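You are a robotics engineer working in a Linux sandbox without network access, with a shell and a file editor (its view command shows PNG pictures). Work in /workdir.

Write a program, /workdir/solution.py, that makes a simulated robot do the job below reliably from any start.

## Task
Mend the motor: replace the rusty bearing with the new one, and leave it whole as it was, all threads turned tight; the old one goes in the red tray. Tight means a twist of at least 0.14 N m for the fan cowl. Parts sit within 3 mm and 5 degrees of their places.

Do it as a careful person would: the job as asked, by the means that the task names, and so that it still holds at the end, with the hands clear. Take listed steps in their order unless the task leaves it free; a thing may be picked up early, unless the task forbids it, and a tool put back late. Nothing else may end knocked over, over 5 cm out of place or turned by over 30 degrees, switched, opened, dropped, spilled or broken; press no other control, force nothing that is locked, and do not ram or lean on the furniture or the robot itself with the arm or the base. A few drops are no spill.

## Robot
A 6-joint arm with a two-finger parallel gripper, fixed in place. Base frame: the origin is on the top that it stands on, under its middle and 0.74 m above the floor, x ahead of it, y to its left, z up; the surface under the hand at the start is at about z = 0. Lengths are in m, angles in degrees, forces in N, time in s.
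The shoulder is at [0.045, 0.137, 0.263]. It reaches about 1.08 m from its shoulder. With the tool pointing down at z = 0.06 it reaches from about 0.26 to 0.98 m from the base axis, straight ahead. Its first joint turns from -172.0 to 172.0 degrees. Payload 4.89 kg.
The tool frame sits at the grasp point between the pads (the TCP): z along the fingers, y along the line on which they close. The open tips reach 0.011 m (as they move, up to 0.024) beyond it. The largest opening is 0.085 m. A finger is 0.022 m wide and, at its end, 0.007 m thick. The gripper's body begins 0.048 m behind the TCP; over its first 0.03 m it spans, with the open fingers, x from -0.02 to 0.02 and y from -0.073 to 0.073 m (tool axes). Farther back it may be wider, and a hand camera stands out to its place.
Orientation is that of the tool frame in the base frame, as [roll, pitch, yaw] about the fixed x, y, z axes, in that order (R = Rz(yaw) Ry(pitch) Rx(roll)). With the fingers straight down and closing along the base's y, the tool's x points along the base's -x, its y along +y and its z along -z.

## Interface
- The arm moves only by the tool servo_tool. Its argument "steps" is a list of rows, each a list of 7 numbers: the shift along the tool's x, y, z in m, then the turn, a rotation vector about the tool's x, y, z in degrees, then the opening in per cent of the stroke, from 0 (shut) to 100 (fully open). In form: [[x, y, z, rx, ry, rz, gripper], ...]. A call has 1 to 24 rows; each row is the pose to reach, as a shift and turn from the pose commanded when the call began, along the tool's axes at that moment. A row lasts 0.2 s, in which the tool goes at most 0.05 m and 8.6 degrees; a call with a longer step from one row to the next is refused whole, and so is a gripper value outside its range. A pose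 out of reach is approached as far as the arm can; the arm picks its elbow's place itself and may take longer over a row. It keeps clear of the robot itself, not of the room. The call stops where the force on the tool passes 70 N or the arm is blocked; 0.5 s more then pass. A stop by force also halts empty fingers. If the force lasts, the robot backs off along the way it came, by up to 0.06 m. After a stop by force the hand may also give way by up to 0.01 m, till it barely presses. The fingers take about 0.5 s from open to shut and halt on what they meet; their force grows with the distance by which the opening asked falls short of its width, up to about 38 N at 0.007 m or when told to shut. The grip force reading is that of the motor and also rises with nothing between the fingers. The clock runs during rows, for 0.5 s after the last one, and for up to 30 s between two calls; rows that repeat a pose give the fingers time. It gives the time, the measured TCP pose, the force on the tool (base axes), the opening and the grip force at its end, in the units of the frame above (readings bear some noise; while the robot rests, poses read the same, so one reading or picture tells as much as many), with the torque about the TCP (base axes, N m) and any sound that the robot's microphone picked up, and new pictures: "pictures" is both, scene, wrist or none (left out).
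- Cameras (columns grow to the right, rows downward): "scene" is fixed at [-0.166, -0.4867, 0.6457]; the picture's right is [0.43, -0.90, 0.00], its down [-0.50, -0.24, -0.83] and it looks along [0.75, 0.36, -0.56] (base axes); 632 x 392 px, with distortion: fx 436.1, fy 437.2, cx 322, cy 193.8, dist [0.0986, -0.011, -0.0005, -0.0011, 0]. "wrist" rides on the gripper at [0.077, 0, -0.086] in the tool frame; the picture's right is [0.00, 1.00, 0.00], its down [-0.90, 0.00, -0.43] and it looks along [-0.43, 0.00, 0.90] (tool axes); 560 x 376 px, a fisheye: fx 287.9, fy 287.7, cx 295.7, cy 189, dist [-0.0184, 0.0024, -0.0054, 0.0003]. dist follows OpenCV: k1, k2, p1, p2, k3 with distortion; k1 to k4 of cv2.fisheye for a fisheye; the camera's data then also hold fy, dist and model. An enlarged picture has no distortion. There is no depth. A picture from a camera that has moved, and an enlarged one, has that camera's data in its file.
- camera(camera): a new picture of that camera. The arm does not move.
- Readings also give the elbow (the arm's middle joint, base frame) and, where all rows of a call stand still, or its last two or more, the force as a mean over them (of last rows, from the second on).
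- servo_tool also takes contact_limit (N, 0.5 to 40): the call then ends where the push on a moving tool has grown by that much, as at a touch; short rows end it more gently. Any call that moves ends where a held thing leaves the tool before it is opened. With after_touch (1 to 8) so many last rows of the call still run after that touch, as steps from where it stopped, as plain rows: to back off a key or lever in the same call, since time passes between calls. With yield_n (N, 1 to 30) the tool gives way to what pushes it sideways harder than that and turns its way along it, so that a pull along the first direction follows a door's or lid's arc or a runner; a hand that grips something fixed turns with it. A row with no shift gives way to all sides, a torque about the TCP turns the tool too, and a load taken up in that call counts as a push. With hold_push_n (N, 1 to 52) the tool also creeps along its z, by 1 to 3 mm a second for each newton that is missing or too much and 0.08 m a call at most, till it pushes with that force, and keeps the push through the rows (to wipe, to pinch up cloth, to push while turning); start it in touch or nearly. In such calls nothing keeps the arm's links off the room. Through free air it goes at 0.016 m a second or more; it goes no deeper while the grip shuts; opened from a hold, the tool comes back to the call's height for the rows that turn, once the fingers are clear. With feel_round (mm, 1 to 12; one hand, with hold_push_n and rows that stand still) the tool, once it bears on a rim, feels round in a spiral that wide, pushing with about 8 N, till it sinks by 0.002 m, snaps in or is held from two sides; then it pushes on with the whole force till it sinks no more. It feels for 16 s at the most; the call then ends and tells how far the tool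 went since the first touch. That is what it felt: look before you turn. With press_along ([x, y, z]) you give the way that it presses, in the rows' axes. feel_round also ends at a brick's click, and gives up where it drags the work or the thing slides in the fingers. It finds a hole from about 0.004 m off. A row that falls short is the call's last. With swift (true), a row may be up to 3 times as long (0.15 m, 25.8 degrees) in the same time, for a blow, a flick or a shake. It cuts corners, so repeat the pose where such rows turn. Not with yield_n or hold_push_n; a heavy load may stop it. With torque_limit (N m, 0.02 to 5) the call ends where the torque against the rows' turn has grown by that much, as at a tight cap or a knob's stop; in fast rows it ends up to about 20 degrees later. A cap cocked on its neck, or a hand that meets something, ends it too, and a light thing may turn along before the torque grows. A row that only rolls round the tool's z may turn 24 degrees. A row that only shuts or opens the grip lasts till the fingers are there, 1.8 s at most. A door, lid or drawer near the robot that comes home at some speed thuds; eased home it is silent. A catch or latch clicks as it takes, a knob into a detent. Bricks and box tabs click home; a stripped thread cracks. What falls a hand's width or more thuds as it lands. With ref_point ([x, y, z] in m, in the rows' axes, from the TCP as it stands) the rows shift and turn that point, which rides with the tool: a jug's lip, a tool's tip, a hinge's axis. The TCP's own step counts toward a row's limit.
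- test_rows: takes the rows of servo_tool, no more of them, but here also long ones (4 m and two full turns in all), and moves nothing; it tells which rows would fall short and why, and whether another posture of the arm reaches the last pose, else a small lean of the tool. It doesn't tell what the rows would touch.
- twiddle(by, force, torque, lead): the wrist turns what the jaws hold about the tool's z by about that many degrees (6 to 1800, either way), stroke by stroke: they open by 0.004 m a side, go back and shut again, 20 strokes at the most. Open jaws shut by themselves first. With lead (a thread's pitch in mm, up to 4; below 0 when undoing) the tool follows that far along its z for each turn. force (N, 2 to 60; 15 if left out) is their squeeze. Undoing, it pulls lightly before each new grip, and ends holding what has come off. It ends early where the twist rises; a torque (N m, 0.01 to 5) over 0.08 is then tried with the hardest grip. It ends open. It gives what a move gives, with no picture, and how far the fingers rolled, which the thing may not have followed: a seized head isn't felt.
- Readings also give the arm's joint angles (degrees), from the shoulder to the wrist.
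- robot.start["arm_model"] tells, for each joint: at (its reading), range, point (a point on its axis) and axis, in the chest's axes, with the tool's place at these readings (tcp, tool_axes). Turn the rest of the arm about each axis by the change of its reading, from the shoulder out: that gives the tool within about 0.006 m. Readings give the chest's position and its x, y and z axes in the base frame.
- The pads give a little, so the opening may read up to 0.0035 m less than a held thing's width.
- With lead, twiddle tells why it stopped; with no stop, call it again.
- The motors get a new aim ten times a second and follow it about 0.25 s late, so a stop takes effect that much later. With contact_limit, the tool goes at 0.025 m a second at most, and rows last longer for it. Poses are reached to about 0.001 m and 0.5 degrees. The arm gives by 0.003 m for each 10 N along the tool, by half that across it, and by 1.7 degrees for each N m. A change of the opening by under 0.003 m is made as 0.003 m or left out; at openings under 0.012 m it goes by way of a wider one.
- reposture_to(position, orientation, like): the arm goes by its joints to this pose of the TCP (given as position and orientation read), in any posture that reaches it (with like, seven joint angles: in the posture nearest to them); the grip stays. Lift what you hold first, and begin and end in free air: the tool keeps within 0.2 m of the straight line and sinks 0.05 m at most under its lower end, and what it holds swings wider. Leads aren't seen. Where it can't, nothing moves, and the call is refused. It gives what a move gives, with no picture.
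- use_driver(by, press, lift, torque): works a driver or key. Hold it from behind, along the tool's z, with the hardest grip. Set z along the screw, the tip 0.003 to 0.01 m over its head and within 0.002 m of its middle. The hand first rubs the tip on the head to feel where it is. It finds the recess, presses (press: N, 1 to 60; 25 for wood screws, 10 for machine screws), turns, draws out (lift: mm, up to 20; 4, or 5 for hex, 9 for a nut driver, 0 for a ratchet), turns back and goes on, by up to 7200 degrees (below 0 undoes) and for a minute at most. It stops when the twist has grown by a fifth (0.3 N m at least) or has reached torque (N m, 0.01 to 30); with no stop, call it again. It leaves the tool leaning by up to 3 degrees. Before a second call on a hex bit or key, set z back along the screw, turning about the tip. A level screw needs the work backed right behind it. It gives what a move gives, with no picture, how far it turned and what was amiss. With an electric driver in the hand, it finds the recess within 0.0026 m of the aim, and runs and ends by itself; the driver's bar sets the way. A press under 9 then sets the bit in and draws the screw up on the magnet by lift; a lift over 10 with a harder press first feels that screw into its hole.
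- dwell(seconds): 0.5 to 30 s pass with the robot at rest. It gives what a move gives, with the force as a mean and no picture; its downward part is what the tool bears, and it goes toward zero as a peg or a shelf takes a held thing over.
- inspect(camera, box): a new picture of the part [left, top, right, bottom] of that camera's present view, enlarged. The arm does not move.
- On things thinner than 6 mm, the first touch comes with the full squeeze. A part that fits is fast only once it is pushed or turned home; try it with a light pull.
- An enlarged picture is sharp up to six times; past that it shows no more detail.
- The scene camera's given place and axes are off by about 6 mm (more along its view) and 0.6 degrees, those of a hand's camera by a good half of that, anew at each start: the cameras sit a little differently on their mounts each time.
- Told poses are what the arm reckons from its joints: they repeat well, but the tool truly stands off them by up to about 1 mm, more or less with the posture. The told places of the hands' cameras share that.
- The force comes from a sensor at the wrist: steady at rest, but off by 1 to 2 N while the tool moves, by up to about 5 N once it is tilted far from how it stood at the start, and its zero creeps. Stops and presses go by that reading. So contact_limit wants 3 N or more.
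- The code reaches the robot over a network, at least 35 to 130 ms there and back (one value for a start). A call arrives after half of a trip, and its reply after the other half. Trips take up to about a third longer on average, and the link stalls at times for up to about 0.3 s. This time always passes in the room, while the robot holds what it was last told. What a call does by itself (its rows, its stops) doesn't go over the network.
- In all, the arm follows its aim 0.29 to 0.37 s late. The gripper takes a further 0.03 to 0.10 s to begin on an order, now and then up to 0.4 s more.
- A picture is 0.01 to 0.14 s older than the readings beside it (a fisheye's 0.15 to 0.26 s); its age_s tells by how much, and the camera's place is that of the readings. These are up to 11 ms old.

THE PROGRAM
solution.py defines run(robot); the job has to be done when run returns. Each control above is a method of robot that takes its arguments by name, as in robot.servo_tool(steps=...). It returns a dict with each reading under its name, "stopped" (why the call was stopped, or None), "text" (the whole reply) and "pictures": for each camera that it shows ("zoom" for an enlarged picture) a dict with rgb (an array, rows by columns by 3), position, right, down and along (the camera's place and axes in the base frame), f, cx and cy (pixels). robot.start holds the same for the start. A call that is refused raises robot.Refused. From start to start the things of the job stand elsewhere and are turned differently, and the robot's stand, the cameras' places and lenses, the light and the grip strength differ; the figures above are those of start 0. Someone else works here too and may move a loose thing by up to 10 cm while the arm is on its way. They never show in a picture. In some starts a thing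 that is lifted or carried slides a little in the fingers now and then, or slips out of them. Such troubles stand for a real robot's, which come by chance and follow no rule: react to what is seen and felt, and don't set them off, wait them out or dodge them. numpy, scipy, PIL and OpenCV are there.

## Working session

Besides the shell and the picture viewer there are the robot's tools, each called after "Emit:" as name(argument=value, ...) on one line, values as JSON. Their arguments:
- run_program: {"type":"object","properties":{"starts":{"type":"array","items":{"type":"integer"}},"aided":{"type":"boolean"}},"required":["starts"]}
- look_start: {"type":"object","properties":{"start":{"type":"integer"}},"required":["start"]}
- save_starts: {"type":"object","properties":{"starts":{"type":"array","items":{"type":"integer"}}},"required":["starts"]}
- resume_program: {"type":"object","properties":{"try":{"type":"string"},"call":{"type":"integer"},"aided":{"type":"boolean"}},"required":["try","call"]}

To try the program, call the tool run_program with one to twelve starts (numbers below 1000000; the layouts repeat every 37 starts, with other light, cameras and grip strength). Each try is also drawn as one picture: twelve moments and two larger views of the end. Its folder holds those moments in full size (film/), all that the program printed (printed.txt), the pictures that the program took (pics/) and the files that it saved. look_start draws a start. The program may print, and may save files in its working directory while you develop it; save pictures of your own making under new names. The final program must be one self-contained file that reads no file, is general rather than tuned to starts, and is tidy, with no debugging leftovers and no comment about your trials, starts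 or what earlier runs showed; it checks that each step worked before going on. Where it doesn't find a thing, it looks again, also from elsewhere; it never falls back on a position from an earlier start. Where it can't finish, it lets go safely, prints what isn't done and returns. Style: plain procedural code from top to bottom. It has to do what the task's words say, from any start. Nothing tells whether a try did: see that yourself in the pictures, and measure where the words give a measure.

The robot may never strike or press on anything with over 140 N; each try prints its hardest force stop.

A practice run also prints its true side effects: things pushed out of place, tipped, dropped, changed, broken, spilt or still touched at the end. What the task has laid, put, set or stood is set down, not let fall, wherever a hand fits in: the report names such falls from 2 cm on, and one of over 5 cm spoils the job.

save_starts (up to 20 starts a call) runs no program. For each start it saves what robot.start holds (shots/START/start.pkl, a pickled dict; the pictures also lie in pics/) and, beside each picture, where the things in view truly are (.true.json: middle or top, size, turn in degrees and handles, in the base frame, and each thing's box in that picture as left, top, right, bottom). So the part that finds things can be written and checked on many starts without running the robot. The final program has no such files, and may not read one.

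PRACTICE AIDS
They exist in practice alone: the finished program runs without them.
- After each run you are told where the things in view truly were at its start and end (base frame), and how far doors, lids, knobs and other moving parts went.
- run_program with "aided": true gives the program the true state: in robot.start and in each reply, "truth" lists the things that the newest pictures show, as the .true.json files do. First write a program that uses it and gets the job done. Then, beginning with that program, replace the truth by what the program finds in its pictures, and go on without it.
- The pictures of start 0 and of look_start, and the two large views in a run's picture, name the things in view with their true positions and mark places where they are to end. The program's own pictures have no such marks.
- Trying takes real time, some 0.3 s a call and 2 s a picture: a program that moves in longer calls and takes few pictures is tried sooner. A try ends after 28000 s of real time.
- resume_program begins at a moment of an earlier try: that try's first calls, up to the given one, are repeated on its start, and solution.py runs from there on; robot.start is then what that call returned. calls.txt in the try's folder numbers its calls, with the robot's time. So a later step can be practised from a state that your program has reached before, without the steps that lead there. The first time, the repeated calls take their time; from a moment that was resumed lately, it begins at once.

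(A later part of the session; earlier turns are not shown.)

```bash
cd /workdir; sed -n 420,760p dev/main.py
```

```text
    arm.held = None
    move()


def go_over(xy, z, turn=None):
    """Cross at a safe height with the fingers down, then come down to z over a place."""
    turn = working_turn(xy) if turn is None else turn
    if np.linalg.norm(xy - arm.place[:2]) < 0.02 and (arm.turn.inv() * turn).magnitude() < 0.2:
        height = max(z, arm.place[2])
        move([*xy, height], turn)
    else:
        height = max(z, CARRY_HEIGHT)
        rise(CARRY_HEIGHT)
        if angle(arm.turn.apply(UP), -UP) > 5 or first_joint(arm.place) < arm.least_angle - 1:
            move([*at_ease(arm.place[:2]), arm.place[2]], straightened(arm.turn), step=0.02)
        move([*at_ease(xy), height], straightened(turn), step=0.02 if arm.held else 0.04)
    miss = np.linalg.norm(measured_place() - [*xy, height])
    if miss > 0.0012 or (measured_turn().inv() * turn).magnitude() > 0.012:
        adopt_measured_pose()
        move([*xy, height], turn, step=0.02)
    if height > z + 0.001 and move([*xy, z], step=0.01, contact_limit=6):
        rise(CARRY_HEIGHT)
        raise Retry("something is in the way")


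def reachable(place, turn):
    shift, swing = path_to(np.array(place), turn)
    reply = arm.robot.test_rows(steps=[[*shift.tolist(), *swing.tolist(), arm.opening]])
    return "short" not in reply["text"]


# ---------------------------------------------------------------- looking

def corrected(pic):
    """A wrist picture with the camera's measured offset added to its place."""
    return dict(pic, position=pic["position"] + measured_turn().apply(arm.camera_error))


def wrist_picture():
    return corrected(arm.robot.camera(camera="wrist")["pictures"]["wrist"])


def close_up(point, radius):
    """An enlarged wrist picture of the surroundings of a point."""
    start = arm.robot.start
    lens = start["pictures"]["wrist"]
    since = measured_turn() * Rotation.from_euler("xyz", start["orientation"], degrees=True).inv()
    lens = dict(lens, position=measured_place() + since.apply(lens["position"] - start["position"]),
                **{axis: since.apply(lens[axis]) for axis in ("right", "down", "along")})
    size = np.array(lens["rgb"].shape[1::-1])
    half = int(np.clip(lens["f"] * radius / np.linalg.norm(point - lens["position"]), 20, size.min() / 2))
    middle = np.clip(project(lens, point), half, size - half).astype(int)
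    reply = arm.robot.inspect(camera="wrist", box=[*(middle - half).tolist(), *(middle + half).tolist()])
    return corrected(reply["pictures"]["zoom"])


def look_at(part, top, span=0.012, rises=(-0.005, 0, 0.005)):
    """The pose of a part that a close-up shows about upright with its top near a point, or None."""
    guess = Pose(np.array(top, float), UP)
    pose, share = pose_in(close_up(guess.top, part.width / 2 + span + 0.005), part, guess, span, rises)
    return pose if share >= LEAST_SHARE and above_bench(part, pose) else None


def on_shaft(pose):
    return np.linalg.norm(pose.top[:2] - bench.motor) < 0.005 and tilt(pose) < 20


def look_on_motor(part):
    """The part's pose if it is on the shaft, at its seat or above it."""
    top = part.seat + part.height
    go_over(bench.motor, max(0.19, top + 0.06))
    pose = look_at(part, [*bench.motor, top + 0.008], rises=np.arange(-0.008, 0.013, 0.004))
    return pose if pose and on_shaft(pose) else None


def look_in_hand(part):
    """The pose of the part between the fingers."""
    guess = measured_place() + (part.height - part.reach) * UP
    return look_at(part, guess, 0.008, (-0.008, -0.004, 0, 0.004))


def look_around(part):
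    """The part's pose, seen from close by, if it stands anywhere in the wrist camera's view."""
    below = np.array([*arm.place[:2], part.height + 0.002])
    scores, grid = ring_scores(wrist_picture(), part.rings, below, UP, 0.33, 0.001)
    for point in peaks(scores, grid, 3, 0.02, 0.33):
        pose = look_at(part, point)
        if pose and part is SHIELD:  # its hollow side can pass for its top
            turned = Pose(pose.top - part.height * UP, -UP)
            turned, share = pose_in(close_up(pose.top, 0.045), part, turned, 0.012, np.arange(-4, 2) * 0.005)
            if share > 0.85:
                return turned
        if pose:
            go_over(pose.top[:2], pose.top[2] + 0.06)
            return look_at(part, pose.top)
    return None


def examine(part, point):
    """The share that two views show of the part, however it lies near a point, and its pose."""
    pics, poses = [], []
    for way in circle(1, 8)[:, :2]:
        xy = at_ease(point[:2] + 0.6 * (CARRY_HEIGHT - point[2]) * way)
        turn = camera_toward(xy, way)
        if (xy - bench.motor) @ bench.front > -0.02 and reachable([*xy, CARRY_HEIGHT], turn):
            go_over(xy, CARRY_HEIGHT, turn)
            pics.append(close_up(point, 0.06))
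            poses += likely_poses(pics[-1], part, point)
    rated = [(shares_seen(pics, part, pose) + [0], pose) for pose in poses]
    shares, pose = max(rated, key=lambda trial: sum(trial[0]), default=([0, 0], None))
    return shares[1], pose


def hover(near):
    """Stand as nearly over a place as is easy, with the bench on both sides of the hand in view."""
    xy = at_ease(near)
    go_over(xy, CARRY_HEIGHT, camera_toward(xy, bench.front, 150))


def turn_round(near):
    """Stand high over a place three ways, so that the bench all round it can be seen."""
    xy = at_ease(near, 0.42, 0.78)
    for roll in (-120, 0, 120):
        go_over(xy, SURVEY_HEIGHT, pointing_down(xy, roll))
        yield


def viewpoints(near):
    """Go to ever more places from which the bench round a point can be seen."""
    hover(near)
    yield
    yield from turn_round(bench.motor)
    for side in (0.25, -0.25):
        yield from turn_round(bench.motor + 0.15 * bench.front + side * bench.along)


def survey():
    """Pictures of the whole bench from high over the motor."""
    return [smoothed(wrist_picture()) for _ in turn_round(bench.motor)]


def changed_places():
    """The motor's top and the places on the bench that no longer look as they did at first."""
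    grid = level_grid([*bench.motor, 0.015], 0.45, 0.003)
    changed = False
    for first, now in zip(bench.at_first, survey()):
        change = np.log((colours(now, grid) + 12) / (colours(first, grid) + 12))
        changed |= np.linalg.norm(change - np.nanmedian(change, (0, 1)), axis=-1) > 0.3
    offsets = grid[..., :2] - bench.motor
    changed &= (offsets @ bench.front > -0.08) & (np.linalg.norm(offsets, axis=-1) > 0.05)
    blots = ndimage.gaussian_filter(1.0 * ndimage.binary_opening(changed), 4)
    return [np.array([*bench.motor, SHAFT_TIP]), *(spot + 0.01 * UP for spot in peaks(blots, grid, 10, 0.05, 0.2))]


def search_bench(part):
    """The pose of a loose part: it is looked for standing first, then lying in any way."""
    for _ in viewpoints(bench.seen[part]):
        pose = look_around(part)
        if pose:
            return pose
    arm.least_angle = MAST_ANGLE
    trials = []
    for point in changed_places():
        trials.append(examine(part, point))
        share, pose = max(trials, key=lambda trial: trial[0])
        if share > 0.72:
            break
    if share < LEAST_SHARE:
        raise Unfinished(f"the {part.name} is nowhere to be seen")
    return pose


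def find_tray():
    """Stand over the red tray and note its middle."""
    for _ in viewpoints(bench.tray):
        for _ in range(3):
            middle = red_tray(wrist_picture(), arm.place[:2], 0.35)
            if middle is None:
                break
            bench.tray = middle
            if np.linalg.norm(at_ease(middle) - arm.place[:2]) < 0.03:
                return
            hover(middle)
    raise Unfinished("the red tray is nowhere to be seen")


def room_round(free, pitch):
    """For each point of a grid, the distance to the nearest one that is not free."""
    return pitch * ndimage.distance_transform_edt(np.pad(ndimage.median_filter(free, 3), 1))[1:-1, 1:-1]


def handy(grid, slack=0):
    """Which points of a grid lie well in front of the motor and in easy reach."""
    offsets = grid[..., :2] - bench.motor
    reach = np.linalg.norm(grid[..., :2] - BASE_AXIS, axis=-1)
    in_front = (offsets @ bench.front > 0.12 - slack) & (np.linalg.norm(offsets, axis=-1) > 0.21 - slack)
    in_swing = first_joint(grid) > (MAST_ANGLE if slack else arm.least_angle)
    return in_front & in_swing & (reach > 0.37) & (reach < 0.83 + slack)


def free_spot():
    """A place on the bare bench with room for a part and the fingers."""
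    for slack, side in product((0, 0.06), (0, 0.12, -0.12)):
        hover(bench.motor + 0.23 * bench.front + side * bench.along)
        grid = level_grid(at_height(0), 0.3, 0.004)
        room = room_round(is_green(colours(smoothed(wrist_picture()), grid)), 0.004)
        distance = np.linalg.norm(grid[..., :2] - bench.motor, axis=-1)
        usable = handy(grid, slack) & (room > 0.06)
        if usable.any():
            return best((1 + np.minimum(room, 0.08) - 0.2 * distance) * usable, grid)[1][:2]
    raise Unfinished("there is no free place on the bench")


def can_lean(spot, way):
    """Whether the arm can lay the hand down from a place in a direction, its own joints well up."""
    wrist = spot + HAND_LENGTH * way
    aside = (np.degrees(np.arctan2(way[1], way[0])) - first_joint(wrist) + 180) % 360 - 180
    return way @ bench.front > 0.4 and 35 < abs(aside) < 80 and 0.42 < np.linalg.norm(wrist - BASE_AXIS) < 0.8


def turning_place():
    """A place on the bare bench and a direction from it in which the hand has room to lie down."""
    grid = level_grid([*bench.motor, 0], 0.9, 0.005)
    bare = np.any([is_green(colours(pic, grid)) for pic in survey()], 0)
    outline = cv2.convexHull(cv2.findNonZero(bare.astype(np.uint8)))
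    beyond = cv2.fillConvexPoly(np.zeros(bare.shape, np.uint8), outline, 1) == 0
    clearance = room_round(bare | beyond, 0.005)

    def merit(spot, way):
        lane = (spot + np.outer(np.arange(0, 0.31, 0.02), way) - grid[0, 0, :2]) / 0.005
        room = ndimage.map_coordinates(clearance, lane.T, order=0).min()
        return min(room, 0.1) - 0.1 * np.linalg.norm(spot - bench.motor)

    spots = grid[handy(grid) & (room_round(bare, 0.005) > 0.07)][::7, :2]
    options = [(spot, way) for spot in spots for way in circle(1, 24)[:, :2] if can_lean(spot, way)]
    if not options:
        raise Unfinished("there is no room on the bench to turn a part over")
    return max(options, key=lambda option: merit(*option))


# ---------------------------------------------------------------- finding the motor

def feel_way(place, turn=None):
    if move(place, turn, step=0.02, contact_limit=10):
        raise Unfinished("the way to the motor is blocked")


def turn_about(point, swing):
    """Swing the hand round a point by a rotation vector, in short chords."""
    count = int(np.ceil(np.linalg.norm(swing) / 5))
    chord = Rotation.from_rotvec(swing / count, degrees=True)
    for _ in range(count):
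        feel_way(point + chord.apply(arm.place - point), chord * arm.turn)


def approach(xy):
    """Bring the hand from its start to high over a place, keeping the arm off the sign and the mast."""
    heading = Rotation.from_euler("z", first_joint(arm.place), degrees=True)
    behind_sign = (xy - arm.place[:2]) @ bench.front > SIGN_DISTANCE
    if behind_sign:  # the hand is tipped up over it, the elbow neither sinking nor drawing back
        just_over_wrist = arm.place + heading.apply([-WRIST_OFFSET, 0, HAND_LENGTH + 0.006])
        turn_about(just_over_wrist, heading.apply([0, -60, 0]))
        feel_way(at_height(max(arm.place[2], SIGN_CLEARANCE)))
    if first_joint(arm.place) < MAST_ANGLE:
        turn_about([*BASE_AXIS, 0], (MAST_ANGLE - first_joint(arm.place)) * UP)
    if behind_sign:
        feel_way([*at_ease(xy, 0, 0.49), SIGN_CLEARANCE], straightened(arm.turn))
    else:
        here = arm.place[:2]
        outward = at_ease(here, 0.45, 1) - here
        forward = np.clip((xy - here) @ bench.front - 0.28, 0, 0.06) - min(0, outward @ bench.front)
        feel_way([*(here + outward + forward * bench.front), arm.place[2]])
    feel_way([*xy, SURVEY_HEIGHT])


def calibrate(guess):
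    """Find the motor's axis and the wrist camera's offset from three views of the cowl."""
    blocks, tops = [], []
    for roll in (120, 0, -120):
        go_over(guess, CARRY_HEIGHT, pointing_down(guess, roll))
        pose = look_at(COWL, [*guess, COWL_TOP], 0.016, (-0.008, -0.004, 0, 0.004, 0.008))
        if not pose:
            return False
        blocks.append(np.hstack([-measured_turn().as_matrix(), np.eye(3)[:, :2]]))
        tops.append(pose.top - COWL_TOP * UP)
    blocks, tops = np.vstack(blocks), np.concatenate(tops)
    answer = np.linalg.lstsq(blocks, tops, rcond=None)[0]
    if np.abs(blocks @ answer - tops).max() > 0.0015:
        return False
    arm.camera_error += answer[:3]
    bench.motor = answer[3:]
    return True


def find_motor():
    """Pick the motor and the red tray out of the scene picture, then measure from close by."""
    for attempt in range(3):
        scene = arm.robot.camera(camera="scene")["pictures"]["scene"]
        for guess in motor_candidates(scene):
            bench.tray = red_tray(scene, guess, 0.35)
            if bench.tray is None:
                continue
            bench.motor, bench.along = guess, unit(guess - bench.tray)
            bench.front = np.array([bench.along[1], -bench.along[0]])
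            approach(guess)
            go_over(guess, SURVEY_HEIGHT - 0.04, pointing_down(guess, 120))
            pose = look_at(COWL, [*guess, COWL_TOP], 0.06, (-0.007, 0, 0.007))
            if pose and calibrate(pose.top[:2]):
                return
            rise(SURVEY_HEIGHT)
        move(at_height(0.45 + 0.08 * attempt), step=0.02, contact_limit=8)
    raise Unfinished("the motor is nowhere to be seen")


def spare_leaflet():
    """If the leaflet stands in the shoulder's sweep, swing little farther than the motor needs."""
    grid = level_grid([*BASE_AXIS, 0], 0.2, 0.005)
    in_sweep = np.linalg.norm(grid[..., :2] - BASE_AXIS, axis=-1) < 0.2
    views = sum(colours(pic, grid).min(-1) > 1.6 * bench_brightness(pic) for pic in bench.at_first)
    if (views[in_sweep] >= 2).sum() * 0.005**2 > 0.0025:
        arm.least_angle = max(MAST_ANGLE, first_joint(bench.motor) - 10)


# ---------------------------------------------------------------- handling the parts

def gripping_turn(pose, spin=0):
    """How to hold the hand across a loose part's width, the fingers clear of its neighbours."""
    xy = pose.top[:2]
    way = working_turn(xy).apply([1, 0, 0])
    if lies_flat(pose):
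        gaps = [np.r_[xy - other, 0] for other in bench.seen.values() if np.linalg.norm(xy - other) > 0.03]
        gap = min(gaps, key=np.linalg.norm, default=way)
        if np.linalg.norm(gap) < 0.11 and np.linalg.norm(xy - bench.motor) > 0.16:
            way = gap if gap @ way > 0 else -gap
        way = Rotation.from_euler("z", spin, degrees=True).apply(way)
    else:
        camera = xy + 0.08 * unit(pose.normal[:2]) - bench.motor
        crowded = np.linalg.norm(camera) < 0.08 or camera @ bench.front < -0.02
        way = -pose.normal if crowded and way @ pose.normal < 0 else pose.normal
    beside_motor = pose.top[2] < COWL.seat and np.linalg.norm(xy - bench.motor) < 0.09
    return leaning(xy, way, -15) if beside_motor else camera_toward(xy, way)
```

```bash
cd /workdir; sed -n 760,1040p dev/main.py
```

```text
    return leaning(xy, way, -15) if beside_motor else camera_toward(xy, way)


def reach_round(part, pose, turn, shift=0):
    """Lower the open fingers round a part, a little aside if asked; return whether they get there."""
    middle = pose.top - part.height / 2 * pose.normal
    deeper = 0.0035 if part is OLD and on_shaft(pose) else 0.008 * np.hypot(*pose.normal[:2])
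    z = max(FINGERTIP, middle[2] + part.reach - part.height / 2 - deeper)
    try:
        go_over(middle[:2] + turn.apply([shift, 0, -0.012])[:2], z + 0.045, turn)
        if not lower(z, step=0.004) or arm.place[2] < z + 0.003:
            return True
    except Retry:
        pass
    rise(z + 0.045)
    return False


def feel_for_room(part, pose):
    """Try one way after another to get the narrowly opened fingers round a hemmed-in part."""
    open_to(part.width + 0.006)
    spins = (0, 22, -22, 45, -45, 68, -68, 90) if lies_flat(pose) else (0,)
    return any(reach_round(part, pose, gripping_turn(pose, spin), shift)
               for spin in spins for shift in (0.008, -0.008))


def grasp(part, pose, turn):
    """Get the fingers round a part, see that it is still there and shut them."""
    open_to(part.width + 0.025)
    if not reach_round(part, pose, turn):
        if on_shaft(pose) or not feel_for_room(part, pose):
            raise NoRoom("the fingers do not go down round it")
    elif tilt(pose) < UPRIGHT:
        there = look_at(part, pose.top, 0.008, (0,))
        if not there or np.linalg.norm(there.top - pose.top) > 0.004:
            raise Retry("it is not between the fingers")
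    open_to(0)
    if abs(arm.reading["grip_width"] - part.width) > 0.004:
        raise Retry("the fingers did not get hold of it")
    arm.held = part


def unscrew():
    """Turn the held cowl until it has come off its thread."""
    for _ in range(3):
        reading = call("twiddle", by=-1440, lead=-2, force=30, torque=0.6)
        adopt_measured_pose()
        if "still held" in reading["text"]:
            return
        if "rose" in reading["text"]:  # it rests against the start of its thread
            call("twiddle", by=180, lead=2, force=30, torque=COWL_TWIST)
    arm.held = None
    raise Retry("it does not come off its thread")


def pull_off():
    """Draw the held part up until it is free, giving way sideways so that it does not jam."""
    start = measured_place()[2]
    while push() < -3 or measured_place()[2] < start + 0.004:
        if push() < -50 or arm.place[2] > start + 0.05:
            raise Retry("it is stuck")
        give = SIDEWAYS_GIVE * np.array(arm.reading["wrist_force"][:2])
        move(arm.place + [*give, 0.003], step=0.002)


def release(part):
    bench.seen[part] = arm.place[:2]
    open_to(part.width + 0.015)
    rise(part.height + 0.06)


def set_down(part, xy, turn):
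    """Lower the held part until it bears on the bench, and let go."""
    go_over(xy, part.reach + 0.03, turn)
    if not lower(0.012, step=0.002):
        raise Retry("nothing bears it")
    release(part)


def stand_up(part, pose):
    """Set a toppled part down as nearly upright as the hand can turn it, so that it rights itself."""
    arm.least_angle = MAST_ANGLE
    spot, way = turning_place()
    grasp(part, pose, gripping_turn(pose))
    pull_off()
    if tilt(pose) > 135:
        set_down(part, spot, camera_toward(spot, way))
        pose = Pose(np.array([*spot, 0]), -UP)
        grasp(part, pose, leaning(spot, way, LEAN_CAMERA_DOWN))
    x, _, z = arm.turn.inv().apply(pose.normal)
    lean = np.clip(np.degrees(np.arctan2(x, -z)), LEAN_CAMERA_DOWN, LEAN_CAMERA_UP)
    set_down(part, spot, leaning(spot, way, lean))


def take(part):
    """Get a part into the hand, upright, from the motor or from wherever it lies."""
    open_to(STROKE)
    by_motor = np.linalg.norm(bench.seen[part] - bench.motor) < 0.1
    pose = by_motor and look_on_motor(part) or search_bench(part)
    bench.seen[part] = pose.top[:2]
    if on_shaft(pose):
        grasp(part, Pose(np.array([*bench.motor, pose.top[2]]), UP), working_turn(bench.motor))
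        if part is COWL:
            unscrew()
        else:
            pull_off()
        rise(SHAFT_TIP + part.reach + 0.015, step=0.005)
    elif tilt(pose) < UPRIGHT:
        grasp(part, pose, gripping_turn(pose))
    else:
        stand_up(part, pose)
        raise Retry("it had to be stood up first")
    rise(CARRY_HEIGHT)


def park(part):
    """Stand the held part on a free place of the bench."""
    pose = Pose(np.array([*free_spot(), part.height]), UP)
    set_down(part, pose.top[:2], gripping_turn(pose))
    if not look_at(part, pose.top, 0.016):
        raise Retry("it does not stand where it was put")


def scrap(part):
    """Lay the held part in the red tray, leaning the hand toward where the arm is at ease."""
    find_tray()
    way = at_ease(bench.tray, farthest=0.88) - bench.tray
    lean = np.degrees(np.arcsin(min(0.65, np.linalg.norm(way) / HAND_LENGTH)))
    turn = leaning(bench.tray, way, lean) if lean > 2 else working_turn(bench.tray)
    z = TRAY_FLOOR + FINGERTIP + 0.004  # fingertips pressed on the light tray would make it jump
    go_over(bench.tray, z + 0.025, turn)
    lower(z, step=0.002)
    release(part)
    if not in_tray(part):
        raise Retry("it does not lie in the red tray")


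def in_tray(part):
    """Whether the part is seen lying on the floor of the red tray."""
    find_tray()
    pose = look_at(part, [*bench.tray, TRAY_FLOOR + part.height], 0.05, (0,))
    return bool(pose) and pose.top[2] < TRAY_FLOOR + part.height + 0.01


def put_on_shaft(part):
    """Line the held part up with the shaft and lower it until it bears just above its seat."""
    bench.seen[part] = bench.motor
    go_over(bench.motor, SHAFT_TIP + part.reach + 0.02)
    pose = look_in_hand(part)
    if not pose or tilt(pose) > 6 or np.linalg.norm(pose.top[:2] - bench.motor) > 0.005:
        park(part)
        raise Retry("it sits askew in the fingers")
    underside = pose.top - part.height * pose.normal - measured_place()
    move([*(bench.motor - underside[:2]), arm.place[2]])
    seated = part.seat - underside[2]
    lower(seated - 0.003, step=0.003)
    if measured_place()[2] > seated + 0.0045:
        move(hold_push_n=14, feel_round=3)
    if measured_place()[2] > seated + (0.018 if part is NEW else 0.007):
        rise(CARRY_HEIGHT, step=0.005)
        park(part)
        raise Retry("it does not go onto the shaft")


def press_home(part):
    """Press a part down the shaft with the fingertips, one on either side of the shaft."""
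    home = part.seat + part.height + FINGERTIP
    open_to(part.width + 0.015)
    go_over(bench.motor, SHAFT_TIP + FINGERTIP + 0.012)
    open_to(part.press_gap)
    lower(home - 0.004, step=0.003)
    if measured_place()[2] > home + (0.018 if part is NEW else 0.007):
        raise Retry("it stands too high to be pressed")
    while not (arm.snapped and part is not NEW) and arm.place[2] > home - 0.03:
        if push() > (42 if part is NEW and measured_place()[2] < home + 0.0015 else 52):
            break
        arm.opening = 100 * arm.reading["grip_width"] / STROKE
        move(arm.place - 0.002 * UP, step=0.001)
    gap = measured_place()[2] - home
    rise(measured_place()[2] + 0.003, step=0.005)
    rise(CARRY_HEIGHT - 0.02)
    if gap > 0.002 or not (arm.snapped or part is NEW):
        raise Retry("it did not go home")


def screw_on(part):
    """Turn the held cowl onto its thread, then try that it bears the twist."""
    for _ in range(2):
        reading = call("twiddle", by=1440, lead=2, force=30, torque=COWL_TWIST)
        if "rose" in reading["text"]:
            break
    adopt_measured_pose()
    open_to(0)
    for _ in range(12):
        move(turn=arm.turn * Rotation.from_rotvec([0, 0, 0.7], degrees=True))
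        twist = arm.reading["moment"][2]
        if twist > 0.8 * COWL_TWIST:
            break
    open_to(STROKE)
    if twist < 0.8 * COWL_TWIST:
        raise Retry("it does not turn tight")


def refit(part):
    """Fix the held part to the motor and see that it sits in its place."""
    arm.snapped = False
    put_on_shaft(part)
    if part is COWL:
        screw_on(part)
    else:
        press_home(part)
    open_to(STROKE)
    pose = look_on_motor(part)
    if not pose or tilt(pose) > 4 or pose.top[2] > part.seat + part.height + 0.003:
        raise Retry("it does not sit in its place")


def relax():
    """Take the strain off the arm, open the fingers and lift them clear."""
    arm.held = None
    move(measured_place())
    open_to(min(STROKE, arm.reading["grip_width"] + 0.015))
    rise(CARRY_HEIGHT, step=0.01)


def handle(part, deliver):
    """Take a part and deliver it, beginning afresh whenever that goes wrong."""
    for _ in range(TRIES):
        try:
            if arm.held is not part:
                take(part)
            deliver(part)
            return
        except Retry as trouble:
            reason = f"{part.name}: {trouble}"
            print(reason)
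            if arm.held is None or arm.place[2] < CARRY_HEIGHT - 0.001:
                relax()
            if isinstance(trouble, NoRoom) and deliver is scrap and in_tray(part):
                return
    raise Unfinished(reason)


def let_go_safely():
    """Set down what is held and lift the open hand clear."""
    try:
        if arm.held:
            rise(CARRY_HEIGHT, step=0.005)
            park(arm.held)
        relax()
    except (Unfinished, Retry, arm.robot.Refused) as trouble:
        print(f"The hand could not be cleared: {trouble}.")


def run(robot):
    vars(arm).update(robot=robot, reading=robot.start, opening=100.0, held=None, snapped=False,
                     camera_error=np.zeros(3), least_angle=MAST_ANGLE)
    adopt_measured_pose()
    steps = [(COWL, park), (FAN, park), (SHIELD, park), (OLD, scrap),
             (NEW, refit), (SHIELD, refit), (FAN, refit), (COWL, refit)]
    try:
        find_motor()
        bench.at_first = survey()
        spare_leaflet()
        bench.seen = dict.fromkeys((COWL, FAN, SHIELD, OLD, NEW), bench.motor)
        bench.seen[NEW] = search_bench(NEW).top[:2]
        while steps:
            handle(*steps[0])
            steps.pop(0)
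        steps.append((OLD, scrap))  # it may have been moved since
        if not in_tray(OLD):
            handle(OLD, scrap)
        go_over(bench.motor, SURVEY_HEIGHT - 0.05)
        print("The motor is mended and the rusty bearing lies in the red tray.")
    except (Unfinished, Retry, robot.Refused) as trouble:
        let_go_safely()
        print(f"Stopped: {trouble}. Not done:", ", ".join(f"{do.__name__} the {part.name}" for part, do in steps))
```

```bash
cd /workdir; cat dev/clear.py; echo ------; cat dev/t32.py; echo -----; cat dev/t21.py; ls runs | tail -30; cat dev/mk.sh
```

```text
import pickle, glob, numpy as np
from scipy.spatial.transform import Rotation as R
mot=pickle.load(open('/workdir/dev/mot.pkl','rb'))
AM=pickle.load(open('/workdir/shots/27/start.pkl','rb'))['arm_model']
I=[0,1,3,4,5,6]; Z0=np.array([0,0,0.2631])
PT=np.array(AM['point'])[I]+Z0; AX=np.array(AM['axis'])[I]; AX/=np.linalg.norm(AX,axis=1)[:,None]; Q0=np.array(AM['at'])[I]
TCP=np.array(AM['tcp'])+Z0; TA=R.from_matrix(np.array(AM['tool_axes']).T)
lat=AX[1]; S=[]
def seg(link,name,a,b,r):
    for t in np.linspace(0,1,max(2,int(np.linalg.norm(b-a)/0.02)+1)): S.append((link,name,a+t*(b-a),r))
seg(1,'upper',PT[1],PT[2]+0.131*lat,0.05); seg(1,'elbowU',PT[2]+0.07*lat,PT[2]+0.14*lat,0.06)
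seg(2,'elbowF',PT[2],PT[2]+0.06*lat,0.058); seg(2,'fore',PT[2],PT[3],0.04); seg(2,'w1',PT[3]-0.02*lat,PT[3]+0.06*lat,0.04)
seg(3,'w2',PT[4]+0.02*AX[4],PT[4]-0.05*AX[4],0.04)
top=PT[5]+[0,0,0.1]; seg(4,'w3',top+[0,0,0.02],PT[5],0.04)
T=lambda v:TCP+TA.apply(v)
seg(5,'hand',PT[5],T([0,0,-0.08]),0.038); seg(5,'knuckle',T([0,-0.055,-0.055]),T([0,0.055,-0.055]),0.02)
for s in (1,-1): seg(5,'finger',T([0,s*0.055,-0.04]),T([0,s*0.046,0.0]),0.012)
seg(5,'camera',T([0.077,0,-0.1]),T([0.085,0,-0.115]),0.022)
LK=np.array([s[0] for s in S]); NM=np.array([s[1] for s in S]); SP=np.array([s[2] for s in S]); SR=np.array([s[3] for s in S])
def rot(a,t):
    K=np.array([[0,-a[2],a[1]],[a[2],0,-a[0]],[-a[1],a[0],0]]); return np.eye(3)+np.sin(t)*K+(1-np.cos(t))*K@K
def fk(q,pts=False):
    M=np.eye(3); p=np.zeros(3); J=[]; out=SP.copy()
    for i in range(6):
        a=M@AX[i]; c=M@PT[i]+p; J.append((a,c))
        D=rot(a,np.radians(q[i]-Q0[i])); M=D@M; p=D@(p-c)+c
        if pts: out[LK==i]=SP[LK==i]@M.T+p
    if pts: return out
    t=M@TCP+p
    return t,M@TA.as_matrix(),np.array([np.r_[np.cross(a,t-c),a] for a,c in J]).T
def ik(q,p,turn):
    q=q.copy(); Mt=turn.as_matrix()
    for _ in range(40):
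        t,M,J=fk(q); e=np.r_[p-t,R.from_matrix(Mt@M.T).as_rotvec()]
        if np.abs(e).max()<2e-4: return q
        d=np.degrees(np.linalg.solve(J.T@J+1e-5*np.eye(6),J.T@e)); q+=d/max(1,np.abs(d).max()/15)
    return None
def frame(lay):
    m,a=mot[lay]; a=np.radians(a); al=np.array([np.cos(a),np.sin(a)]); return m,al,np.array([-al[1],al[0]])
def box(P,lo,hi):
    d=np.maximum(lo-P,P-hi); return np.linalg.norm(np.maximum(d,0),axis=1)+np.minimum(d.max(1),0)
def gaps(q,lay):
    m,al,bk=frame(lay); P=fk(q,True); L=np.c_[(P[:,:2]-m)@al,(P[:,:2]-m)@bk,P[:,2]]
    out={}
    for n,d in (('sign',box(L,np.array([-0.67,0.435,0.41]),np.array([0.65,0.455,0.50]))),
                ('post',np.minimum(np.hypot(L[:,0]-0.65,L[:,1]-0.445),np.hypot(L[:,0]+0.67,L[:,1]-0.445))-0.02),
                ('mast',np.hypot(P[:,0]+0.08,P[:,1]+0.17)-0.022)):
        d=d-SR; out[n]=(d.min(),NM[d.argmin()])
    return out
def follow(q,lay,way):
    p,M,_=fk(q); turn=R.from_matrix(M); first=gaps(q,lay); worst={n:(*v,-1) for n,v in first.items()}; qs=[q]
    for k,(p2,t2) in enumerate(way):
        t2=turn if t2 is None else t2; p2=np.array(p2); sw=(turn.inv()*t2).as_rotvec()
        n=int(max(np.linalg.norm(p2-p)/0.02,np.linalg.norm(sw)/0.1))+1
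        for s in np.arange(1,n+1)/n:
            q=ik(q,p+s*(p2-p),turn*R.from_rotvec(s*sw))
            if q is None or q[2]<3: return first,None,qs
            qs.append(q)
            for nm,v in gaps(q,lay).items():
                if v[0]<worst[nm][0]: worst[nm]=(*v,k)
        p,turn=p2,t2
    return first,worst,np.array(qs)
def starts():
    for d in sorted(glob.glob('/workdir/shots/*'),key=lambda d:int(d.split('/')[-1])):
        k=int(d.split('/')[-1]); s=pickle.load(open(d+'/start.pkl','rb'))
        yield k,k%37,np.array(s['joint angles'])[I]
------
import numpy as np, cv2
from scipy import ndimage
j1=np.radians(np.arange(-170,170.1,0.5))[:,None,None]; j2=np.radians(np.arange(-95,112.1,0.5))[None,:,None]; t=np.linspace(0,1,41)
def pts(lat,l):
    d=l*np.sin(j2); return 0.06-lat*np.sin(j1)+d*np.cos(j1), lat*np.cos(j1)+d*np.sin(j1), 0.2631+l*np.cos(j2)+0*j1
def box(P,lo,hi): return np.sqrt(sum(np.maximum(np.maximum(a-p,p-b),0)**2 for p,a,b in zip(P,lo,hi)))
ys=0.176
parts=[(pts(0.138,0.4*t),0.05),(pts(0.038+0.12*t,0*t),0.06)]
gap={n:np.min([f(P).min(-1)-r for P,r in parts],0) for n,f in dict(
 sign=lambda P:box(P,(-0.12,ys,0.41),(1.2,ys+0.01,0.5)), post=lambda P:box(P,(-0.135,ys,0),(-0.105,ys+0.025,0.5)),
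 mast=lambda P:np.hypot(P[0]+0.08,P[1]+0.17)-0.022).items()}
g=np.min(list(gap.values()),0); ix=lambda a,b:(int((a+170)*2),int((b+95)*2))
for name,goal in (('normal',(-42,15)),('flipped',(165.5,-15))):
    for m in np.arange(0.01,-0.04,-0.001):
        lab,_=ndimage.label(g>m)
        if lab[ix(27.5,-16)] and lab[ix(27.5,-16)]==lab[ix(*goal)]: print(name,'best clearance on any path',round(m,3)); break
im=np.full(g.shape+(3,),255,np.uint8)
for n,c in dict(sign=(200,150,0),post=(0,0,220),mast=(90,90,90)).items(): im[gap[n]<0]=c
im=im.transpose(1,0,2)[::-1].copy()
for a,b,l in ((27.5,-16,'start'),(-42,15,'motor'),(165.5,-15,'flip')):
    x,y=ix(a,b); cv2.circle(im,(x,im.shape[0]-y),4,(0,160,0),-1); cv2.putText(im,l,(x-25,im.shape[0]-y+18),0,0.5,(0,120,0))
cv2.imwrite('o.png',im)
-----
import re,sys,glob
for f in sorted(glob.glob(sys.argv[1])):
    print('==',f); hist=[]
    for l in open(f):
        m=re.match(r'(\d+) (\S+) t=(\S+) p=\[(.*?)\].*j1=(\S+) j2=(\S+)',l)
        if m: hist.append((m[1],m[2],m[3],m[4],float(m[5]),float(m[6])))
        m=re.match(r'\s+true leaflet \[(.*?)\]',l)
        if m:
            print('  leaflet',m[1],'| last',hist[-1:], '| min j1',min([h[4] for h in hist],default=None),'max j2',max([h[5] for h in hist],default=None)); hist=[]
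064_start190
064_start28
064_start59
065_start114
065_start122
065_start124
065_start149
065_start151
065_start152
065_start156
065_start162
065_start190
065_start59
065_start60
065_start62
066_start32
066_start33
066_start34
066_start35
066_start36
066_start6016
066_start6110
066_start6221
066_start6330
066_start6446
066_start6555
066_start6671
067_start33
069_start7000
070_start33
#!/bin/bash
cat /workdir/dev/main.py /workdir/dev/wrap.py | sed "s/__INJECT__/${1:-0}/" > /workdir/solution.py; python -m py_compile /workdir/solution.py
```

Emit:
look_start(start=33)

```text
time_s: 0.0
position: [0.3171, 0.2874, 0.5328]
orientation: [179.9, 0.1, 180.0]
wrist_force: [0.0, 0.0, 0.0]
moment: [0.0, 0.0, 0.0]
grip_width: 0.0851
grasp_force: 0.0
joint angles: [27.6, -16.1, 0.0, 90.8, 74.8, 90.0, 27.6]
elbow: [-0.048, -0.047, 0.6708]
chest position: [0.0001, 0.0014, 0.2631]
chest axes: [[1.0, 0.0015, 0.0], [-0.0015, 1.0, 0.0], [0.0, 0.0, 1.0]]
pictures: runs/071_start33/pics/000_scene.png, runs/071_start33/pics/000_wrist.png
```

View /workdir/runs/071_start33/pics/000_scene.png

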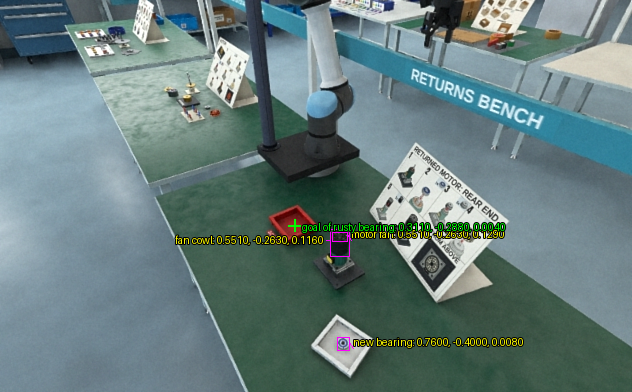

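```bash
cd /workdir; ls runs/066_start33 runs/067_start33 runs/067_start33/film; cat runs/066_start33/printed.txt; cat runs/066_start33/calls.txt | cut -c1-200; cut -c1-260 runs/067_start33/log.txt | head -60; cat dev/wrap.py
```

```text
runs/066_start33:
calls.txt
film
film.png
pics
printed.txt
solution.py

runs/067_start33:
001.pkl
calls.txt
film
film.png
log.txt
pics
printed.txt
solution.py

runs/067_start33/film:
00_0s.png
01_0s.png
02_0s.png
03_6s.png
04_12s.png
05_12s.png
06_18s.png
07_18s.png
08_24s.png
09_34s.png
10_34s.png
11_37s.png
Stopped: the arm has run into something. Not done: park the fan cowl, park the fan, park the end shield, scrap the rusty bearing, refit the new bearing, refit the end shield, refit the fan, refit the fan cowl
1 0.1 s camera
2 3.6 s servo_tool
3 5.7 s servo_tool
4 7.8 s servo_tool
5 9.8 s servo_tool
6 11.9 s servo_tool
7 14.0 s servo_tool
8 16.0 s servo_tool
9 18.1 s servo_tool
10 20.2 s servo_tool
11 22.2 s servo_tool
12 24.3 s servo_tool
13 26.4 s servo_tool
14 27.7 s servo_tool
15 33.9 s servo_tool
16 35.2 s servo_tool
17 36.6 s servo_tool
1 find_motor camera
      true new bearing [0.76, -0.4, 0.008] tilt 0
      true motor fan [0.551, -0.263, 0.129] tilt 0
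      true fan cowl [0.551, -0.263, 0.116] tilt 0
2 approach>turn_about>feel_way t=3.6 p=[0.3356, 0.2968, 0.5426] o=[177.6, 4.4, 179.9] F=[0.2, 0.0, -0.1] Mz=0.03 w=0.0851 j6=27.7 j1=27.7 j2=-15.9 
3 approach>turn_about>feel_way t=5.7 p=[0.3529, 0.3067, 0.5541] o=[175.1, 8.9, 179.6] F=[0.0, 0.6, 0.2] Mz=0.0 w=0.0851 j6=27.8 j1=27.8 j2=-16.0 
4 approach>turn_about>feel_way t=7.7 p=[0.3699, 0.3155, 0.5671] o=[172.9, 13.3, 179.2] F=[-0.8, 0.2, 0.1] Mz=0.02 w=0.0851 j6=27.9 j1=27.9 j2=-15.8 
5 approach>turn_about>feel_way t=9.8 p=[0.3861, 0.3239, 0.5817] o=[170.3, 17.8, 178.5] F=[-0.1, 0.0, -0.7] Mz=0.02 w=0.0851 j6=27.8 j1=27.9 j2=-15.8 
6 approach>turn_about>feel_way t=11.9 p=[0.4007, 0.3317, 0.598] o=[167.7, 22.2, 177.6] F=[0.2, 0.0, -0.3] Mz=0.05 w=0.0851 j6=27.9 j1=28.0 j2=-15.8 
7 approach>turn_about>feel_way t=13.9 p=[0.4136, 0.3387, 0.6152] o=[164.7, 26.0, 176.4] F=[-0.4, 0.6, 0.5] Mz=-0.01 w=0.0851 j6=27.9 j1=27.7 j2=-15.7 
8 approach>turn_about>feel_way t=16.0 p=[0.4252, 0.3452, 0.6347] o=[161.9, 30.6, 175.0] F=[0.1, 0.4, -0.1] Mz=0.02 w=0.0851 j6=27.9 j1=28.0 j2=-15.7 
9 approach>turn_about>feel_way t=18.1 p=[0.4361, 0.3502, 0.6542] o=[158.3, 34.8, 173.1] F=[-0.3, 0.4, 0.1] Mz=0.0 w=0.0851 j6=27.9 j1=27.8 j2=-15.7 
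10 approach>turn_about>feel_way t=20.1 p=[0.445, 0.3557, 0.6751] o=[155.0, 38.9, 171.1] F=[-0.7, 1.0, 0.7] Mz=-0.06 w=0.0851 j6=27.9 j1=28.0 j2=-15.5 
11 approach>turn_about>feel_way t=22.2 p=[0.4516, 0.3588, 0.697] o=[150.9, 42.8, 168.4] F=[-0.3, 1.1, 1.3] Mz=-0.08 w=0.0851 j6=27.8 j1=27.9 j2=-15.6 
12 approach>turn_about>feel_way t=24.3 p=[0.4573, 0.3618, 0.7197] o=[145.9, 46.3, 164.9] F=[0.1, 0.6, 1.5] Mz=-0.02 w=0.0851 j6=28.0 j1=27.8 j2=-15.5 
13 approach>turn_about>feel_way t=26.3 p=[0.4606, 0.3636, 0.7424] o=[140.7, 49.8, 161.1] F=[-0.9, 0.8, 1.6] Mz=-0.1 w=0.0851 j6=28.0 j1=27.8 j2=-15.5 
14 find_motor>approach>feel_way t=27.7 p=[0.4606, 0.3636, 0.7423] o=[140.8, 49.8, 161.1] F=[-0.5, 1.3, 1.4] Mz=-0.13 w=0.0851 j6=28.0 j1=27.8 j2=-15.5 
15 find_motor>approach>feel_way t=33.9 p=[0.4648, 0.2647, 0.7157] o=[150.7, 42.5, 168.5] F=[-0.1, 0.8, 1.9] Mz=-0.06 w=0.0851 j6=16.0 j1=9.7 j2=-22.7 the upper arm leant on something, up to 84 N | hardest press of base, trunk or arm so far: 84 N | stops so far
16 let_go_safely>relax t=35.2 p=[0.4651, 0.2652, 0.7157] o=[150.5, 42.8, 168.1] F=[-1.0, 0.7, 1.4] Mz=-0.04 w=0.0851 j6=16.3 j1=9.9 j2=-22.7 hardest press of base, trunk or arm so far: 84 N | stops so far: 1
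17 let_go_safely>relax>open_to t=36.6 p=[0.4651, 0.2652, 0.7157] o=[150.5, 42.8, 168.1] F=[-0.7, 0.8, 1.6] Mz=-0.05 w=0.0851 j6=16.3 j1=9.9 j2=-22.7 hardest press of base, trunk or arm so far: 84 N | stops so far: 1
PRINT Stopped: the arm has run into something. Not done: park the fan cowl, park the fan, park the end shield, scrap the rusty bearing, refit the new bearing, refit the end shield, refit the fan, refit the fan cowl
motor [ 0.545 -0.265] err [0. 0. 0.]


# ======== development wrapper
import pickle as _pk, builtins as _b, traceback as _tb, sys as _sys
_LOG = open('log.txt', 'w')
def _log(*a): _b.print(*a, file=_LOG, flush=True)
def print(*a):
    _log('PRINT', *a); _b.print(*a)
_T = {}
_INJECT = __INJECT__
class _Robot:
    def __init__(s, r): s.r = r; s.start = r.start; s.Refused = r.Refused; s.n = 0; s.drops = 0; s.rng = np.random.default_rng(int(r.start['pictures']['scene']['rgb'].sum()))
    def __getattr__(s, name):
        def f(**kw):
            s.n += 1
            who = '>'.join([x.name for x in _tb.extract_stack()[:-1] if x.name not in ('call', 'move', 'run', 'handle', '<module>') and x.name in globals()][-3:])
            drop = (name == 'servo_tool' and _INJECT and arm.held and s.drops < 3 and len(kw['steps']) > 4 and 'contact_limit' not in kw
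                    and abs(kw['steps'][-1][4]) < 5 and s.rng.random() < _INJECT)
            if drop:
                s.drops += 1; k = s.rng.integers(1, len(kw['steps']) - 2); wide = 100 * (arm.held.width + 0.01) / STROKE
                s.r.servo_tool(steps=[x[:6] + [x[6] if i < k else wide] for i, x in enumerate(kw['steps'][:k + 3])])
                s.r.dwell(seconds=1); s.n += 2
                kw = dict(steps=[[0] * 7]); print('INJECT', arm.held.name, who)
            try:
                r = getattr(s.r, name)(**kw)
                if drop: r['stopped'] = 'measured one'
            except s.Refused as e:
                _log(s.n, who, name, 'REFUSED', e); raise
            extra = [l[:130] for l in r['text'].split('\n') if not l.startswith(('time_s', 'position', 'orientation', 'wrist_force', 'moment', 'grip_width', 'grasp_force', 'joint', 'elbow', 'chest', 'mean force'))]
            if name in ('camera', 'inspect'):
                pic = list(r['pictures'].values())[0]
                _pk.dump(dict(pic, tcp=measured_place(), ori=arm.reading['orientation'], err=arm.camera_error.copy(), truth=r.get('truth')), open(f'{s.n:03d}.pkl', 'wb'))
                _log(s.n, who, name)
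            elif name == 'test_rows': _log(s.n, who, name, r['text'])
            else: _log(s.n, who, f"t={r.get('time_s')} p={r.get('position')} o={r.get('orientation')} F={r.get('wrist_force')} Mz={r['moment'][2]} w={r.get('grip_width')} j6={r['joint angles'][-1]} j1={r['joint angles'][0]} j2={r['joint angles'][1]}", ' | '.join(extra))
            for t in r.get('truth') or []:
                if 'centre' in t:
                    o = _T.get(t['name'])
                    if o is None or np.abs(np.array(o['centre']) - t['centre']).max() > 0.0015 or abs(o['tilt'] - t['tilt']) > 1:
                        _log('      true', t['name'], t['centre'], 'tilt', t['tilt']); _T[t['name']] = t
            return r
        return f
_look = look_at
_pose_in = pose_in
def pose_in(*a):
    r = _pose_in(*a); _T['last'] = r; return r
def look_at(part, *a, **k):
    f = _look(part, *a, **k); p, sh = _T['last']
    _log('      face', part.name, p.top.round(4), 'share', round(sh, 2), 'tilt', round(tilt(p), 1), 'OK' if f else 'NONE')
    return f
def _spy(name):
    g = globals()[name]
    def f(*a, **k):
        r = g(*a, **k); _log('      ', name, [getattr(x, 'name', x) for x in a], '->', r); return r
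    globals()[name] = f
for _n in ('examine', 'changed_places', 'turning_place'): _spy(_n)
_run = run
def run(robot):
    np.set_printoptions(suppress=True, precision=4)
    try: _run(_Robot(robot))
    except Exception:
        _log(_tb.format_exc()); raise
    _log('motor', getattr(bench, 'motor', None), 'err', arm.camera_error)
```

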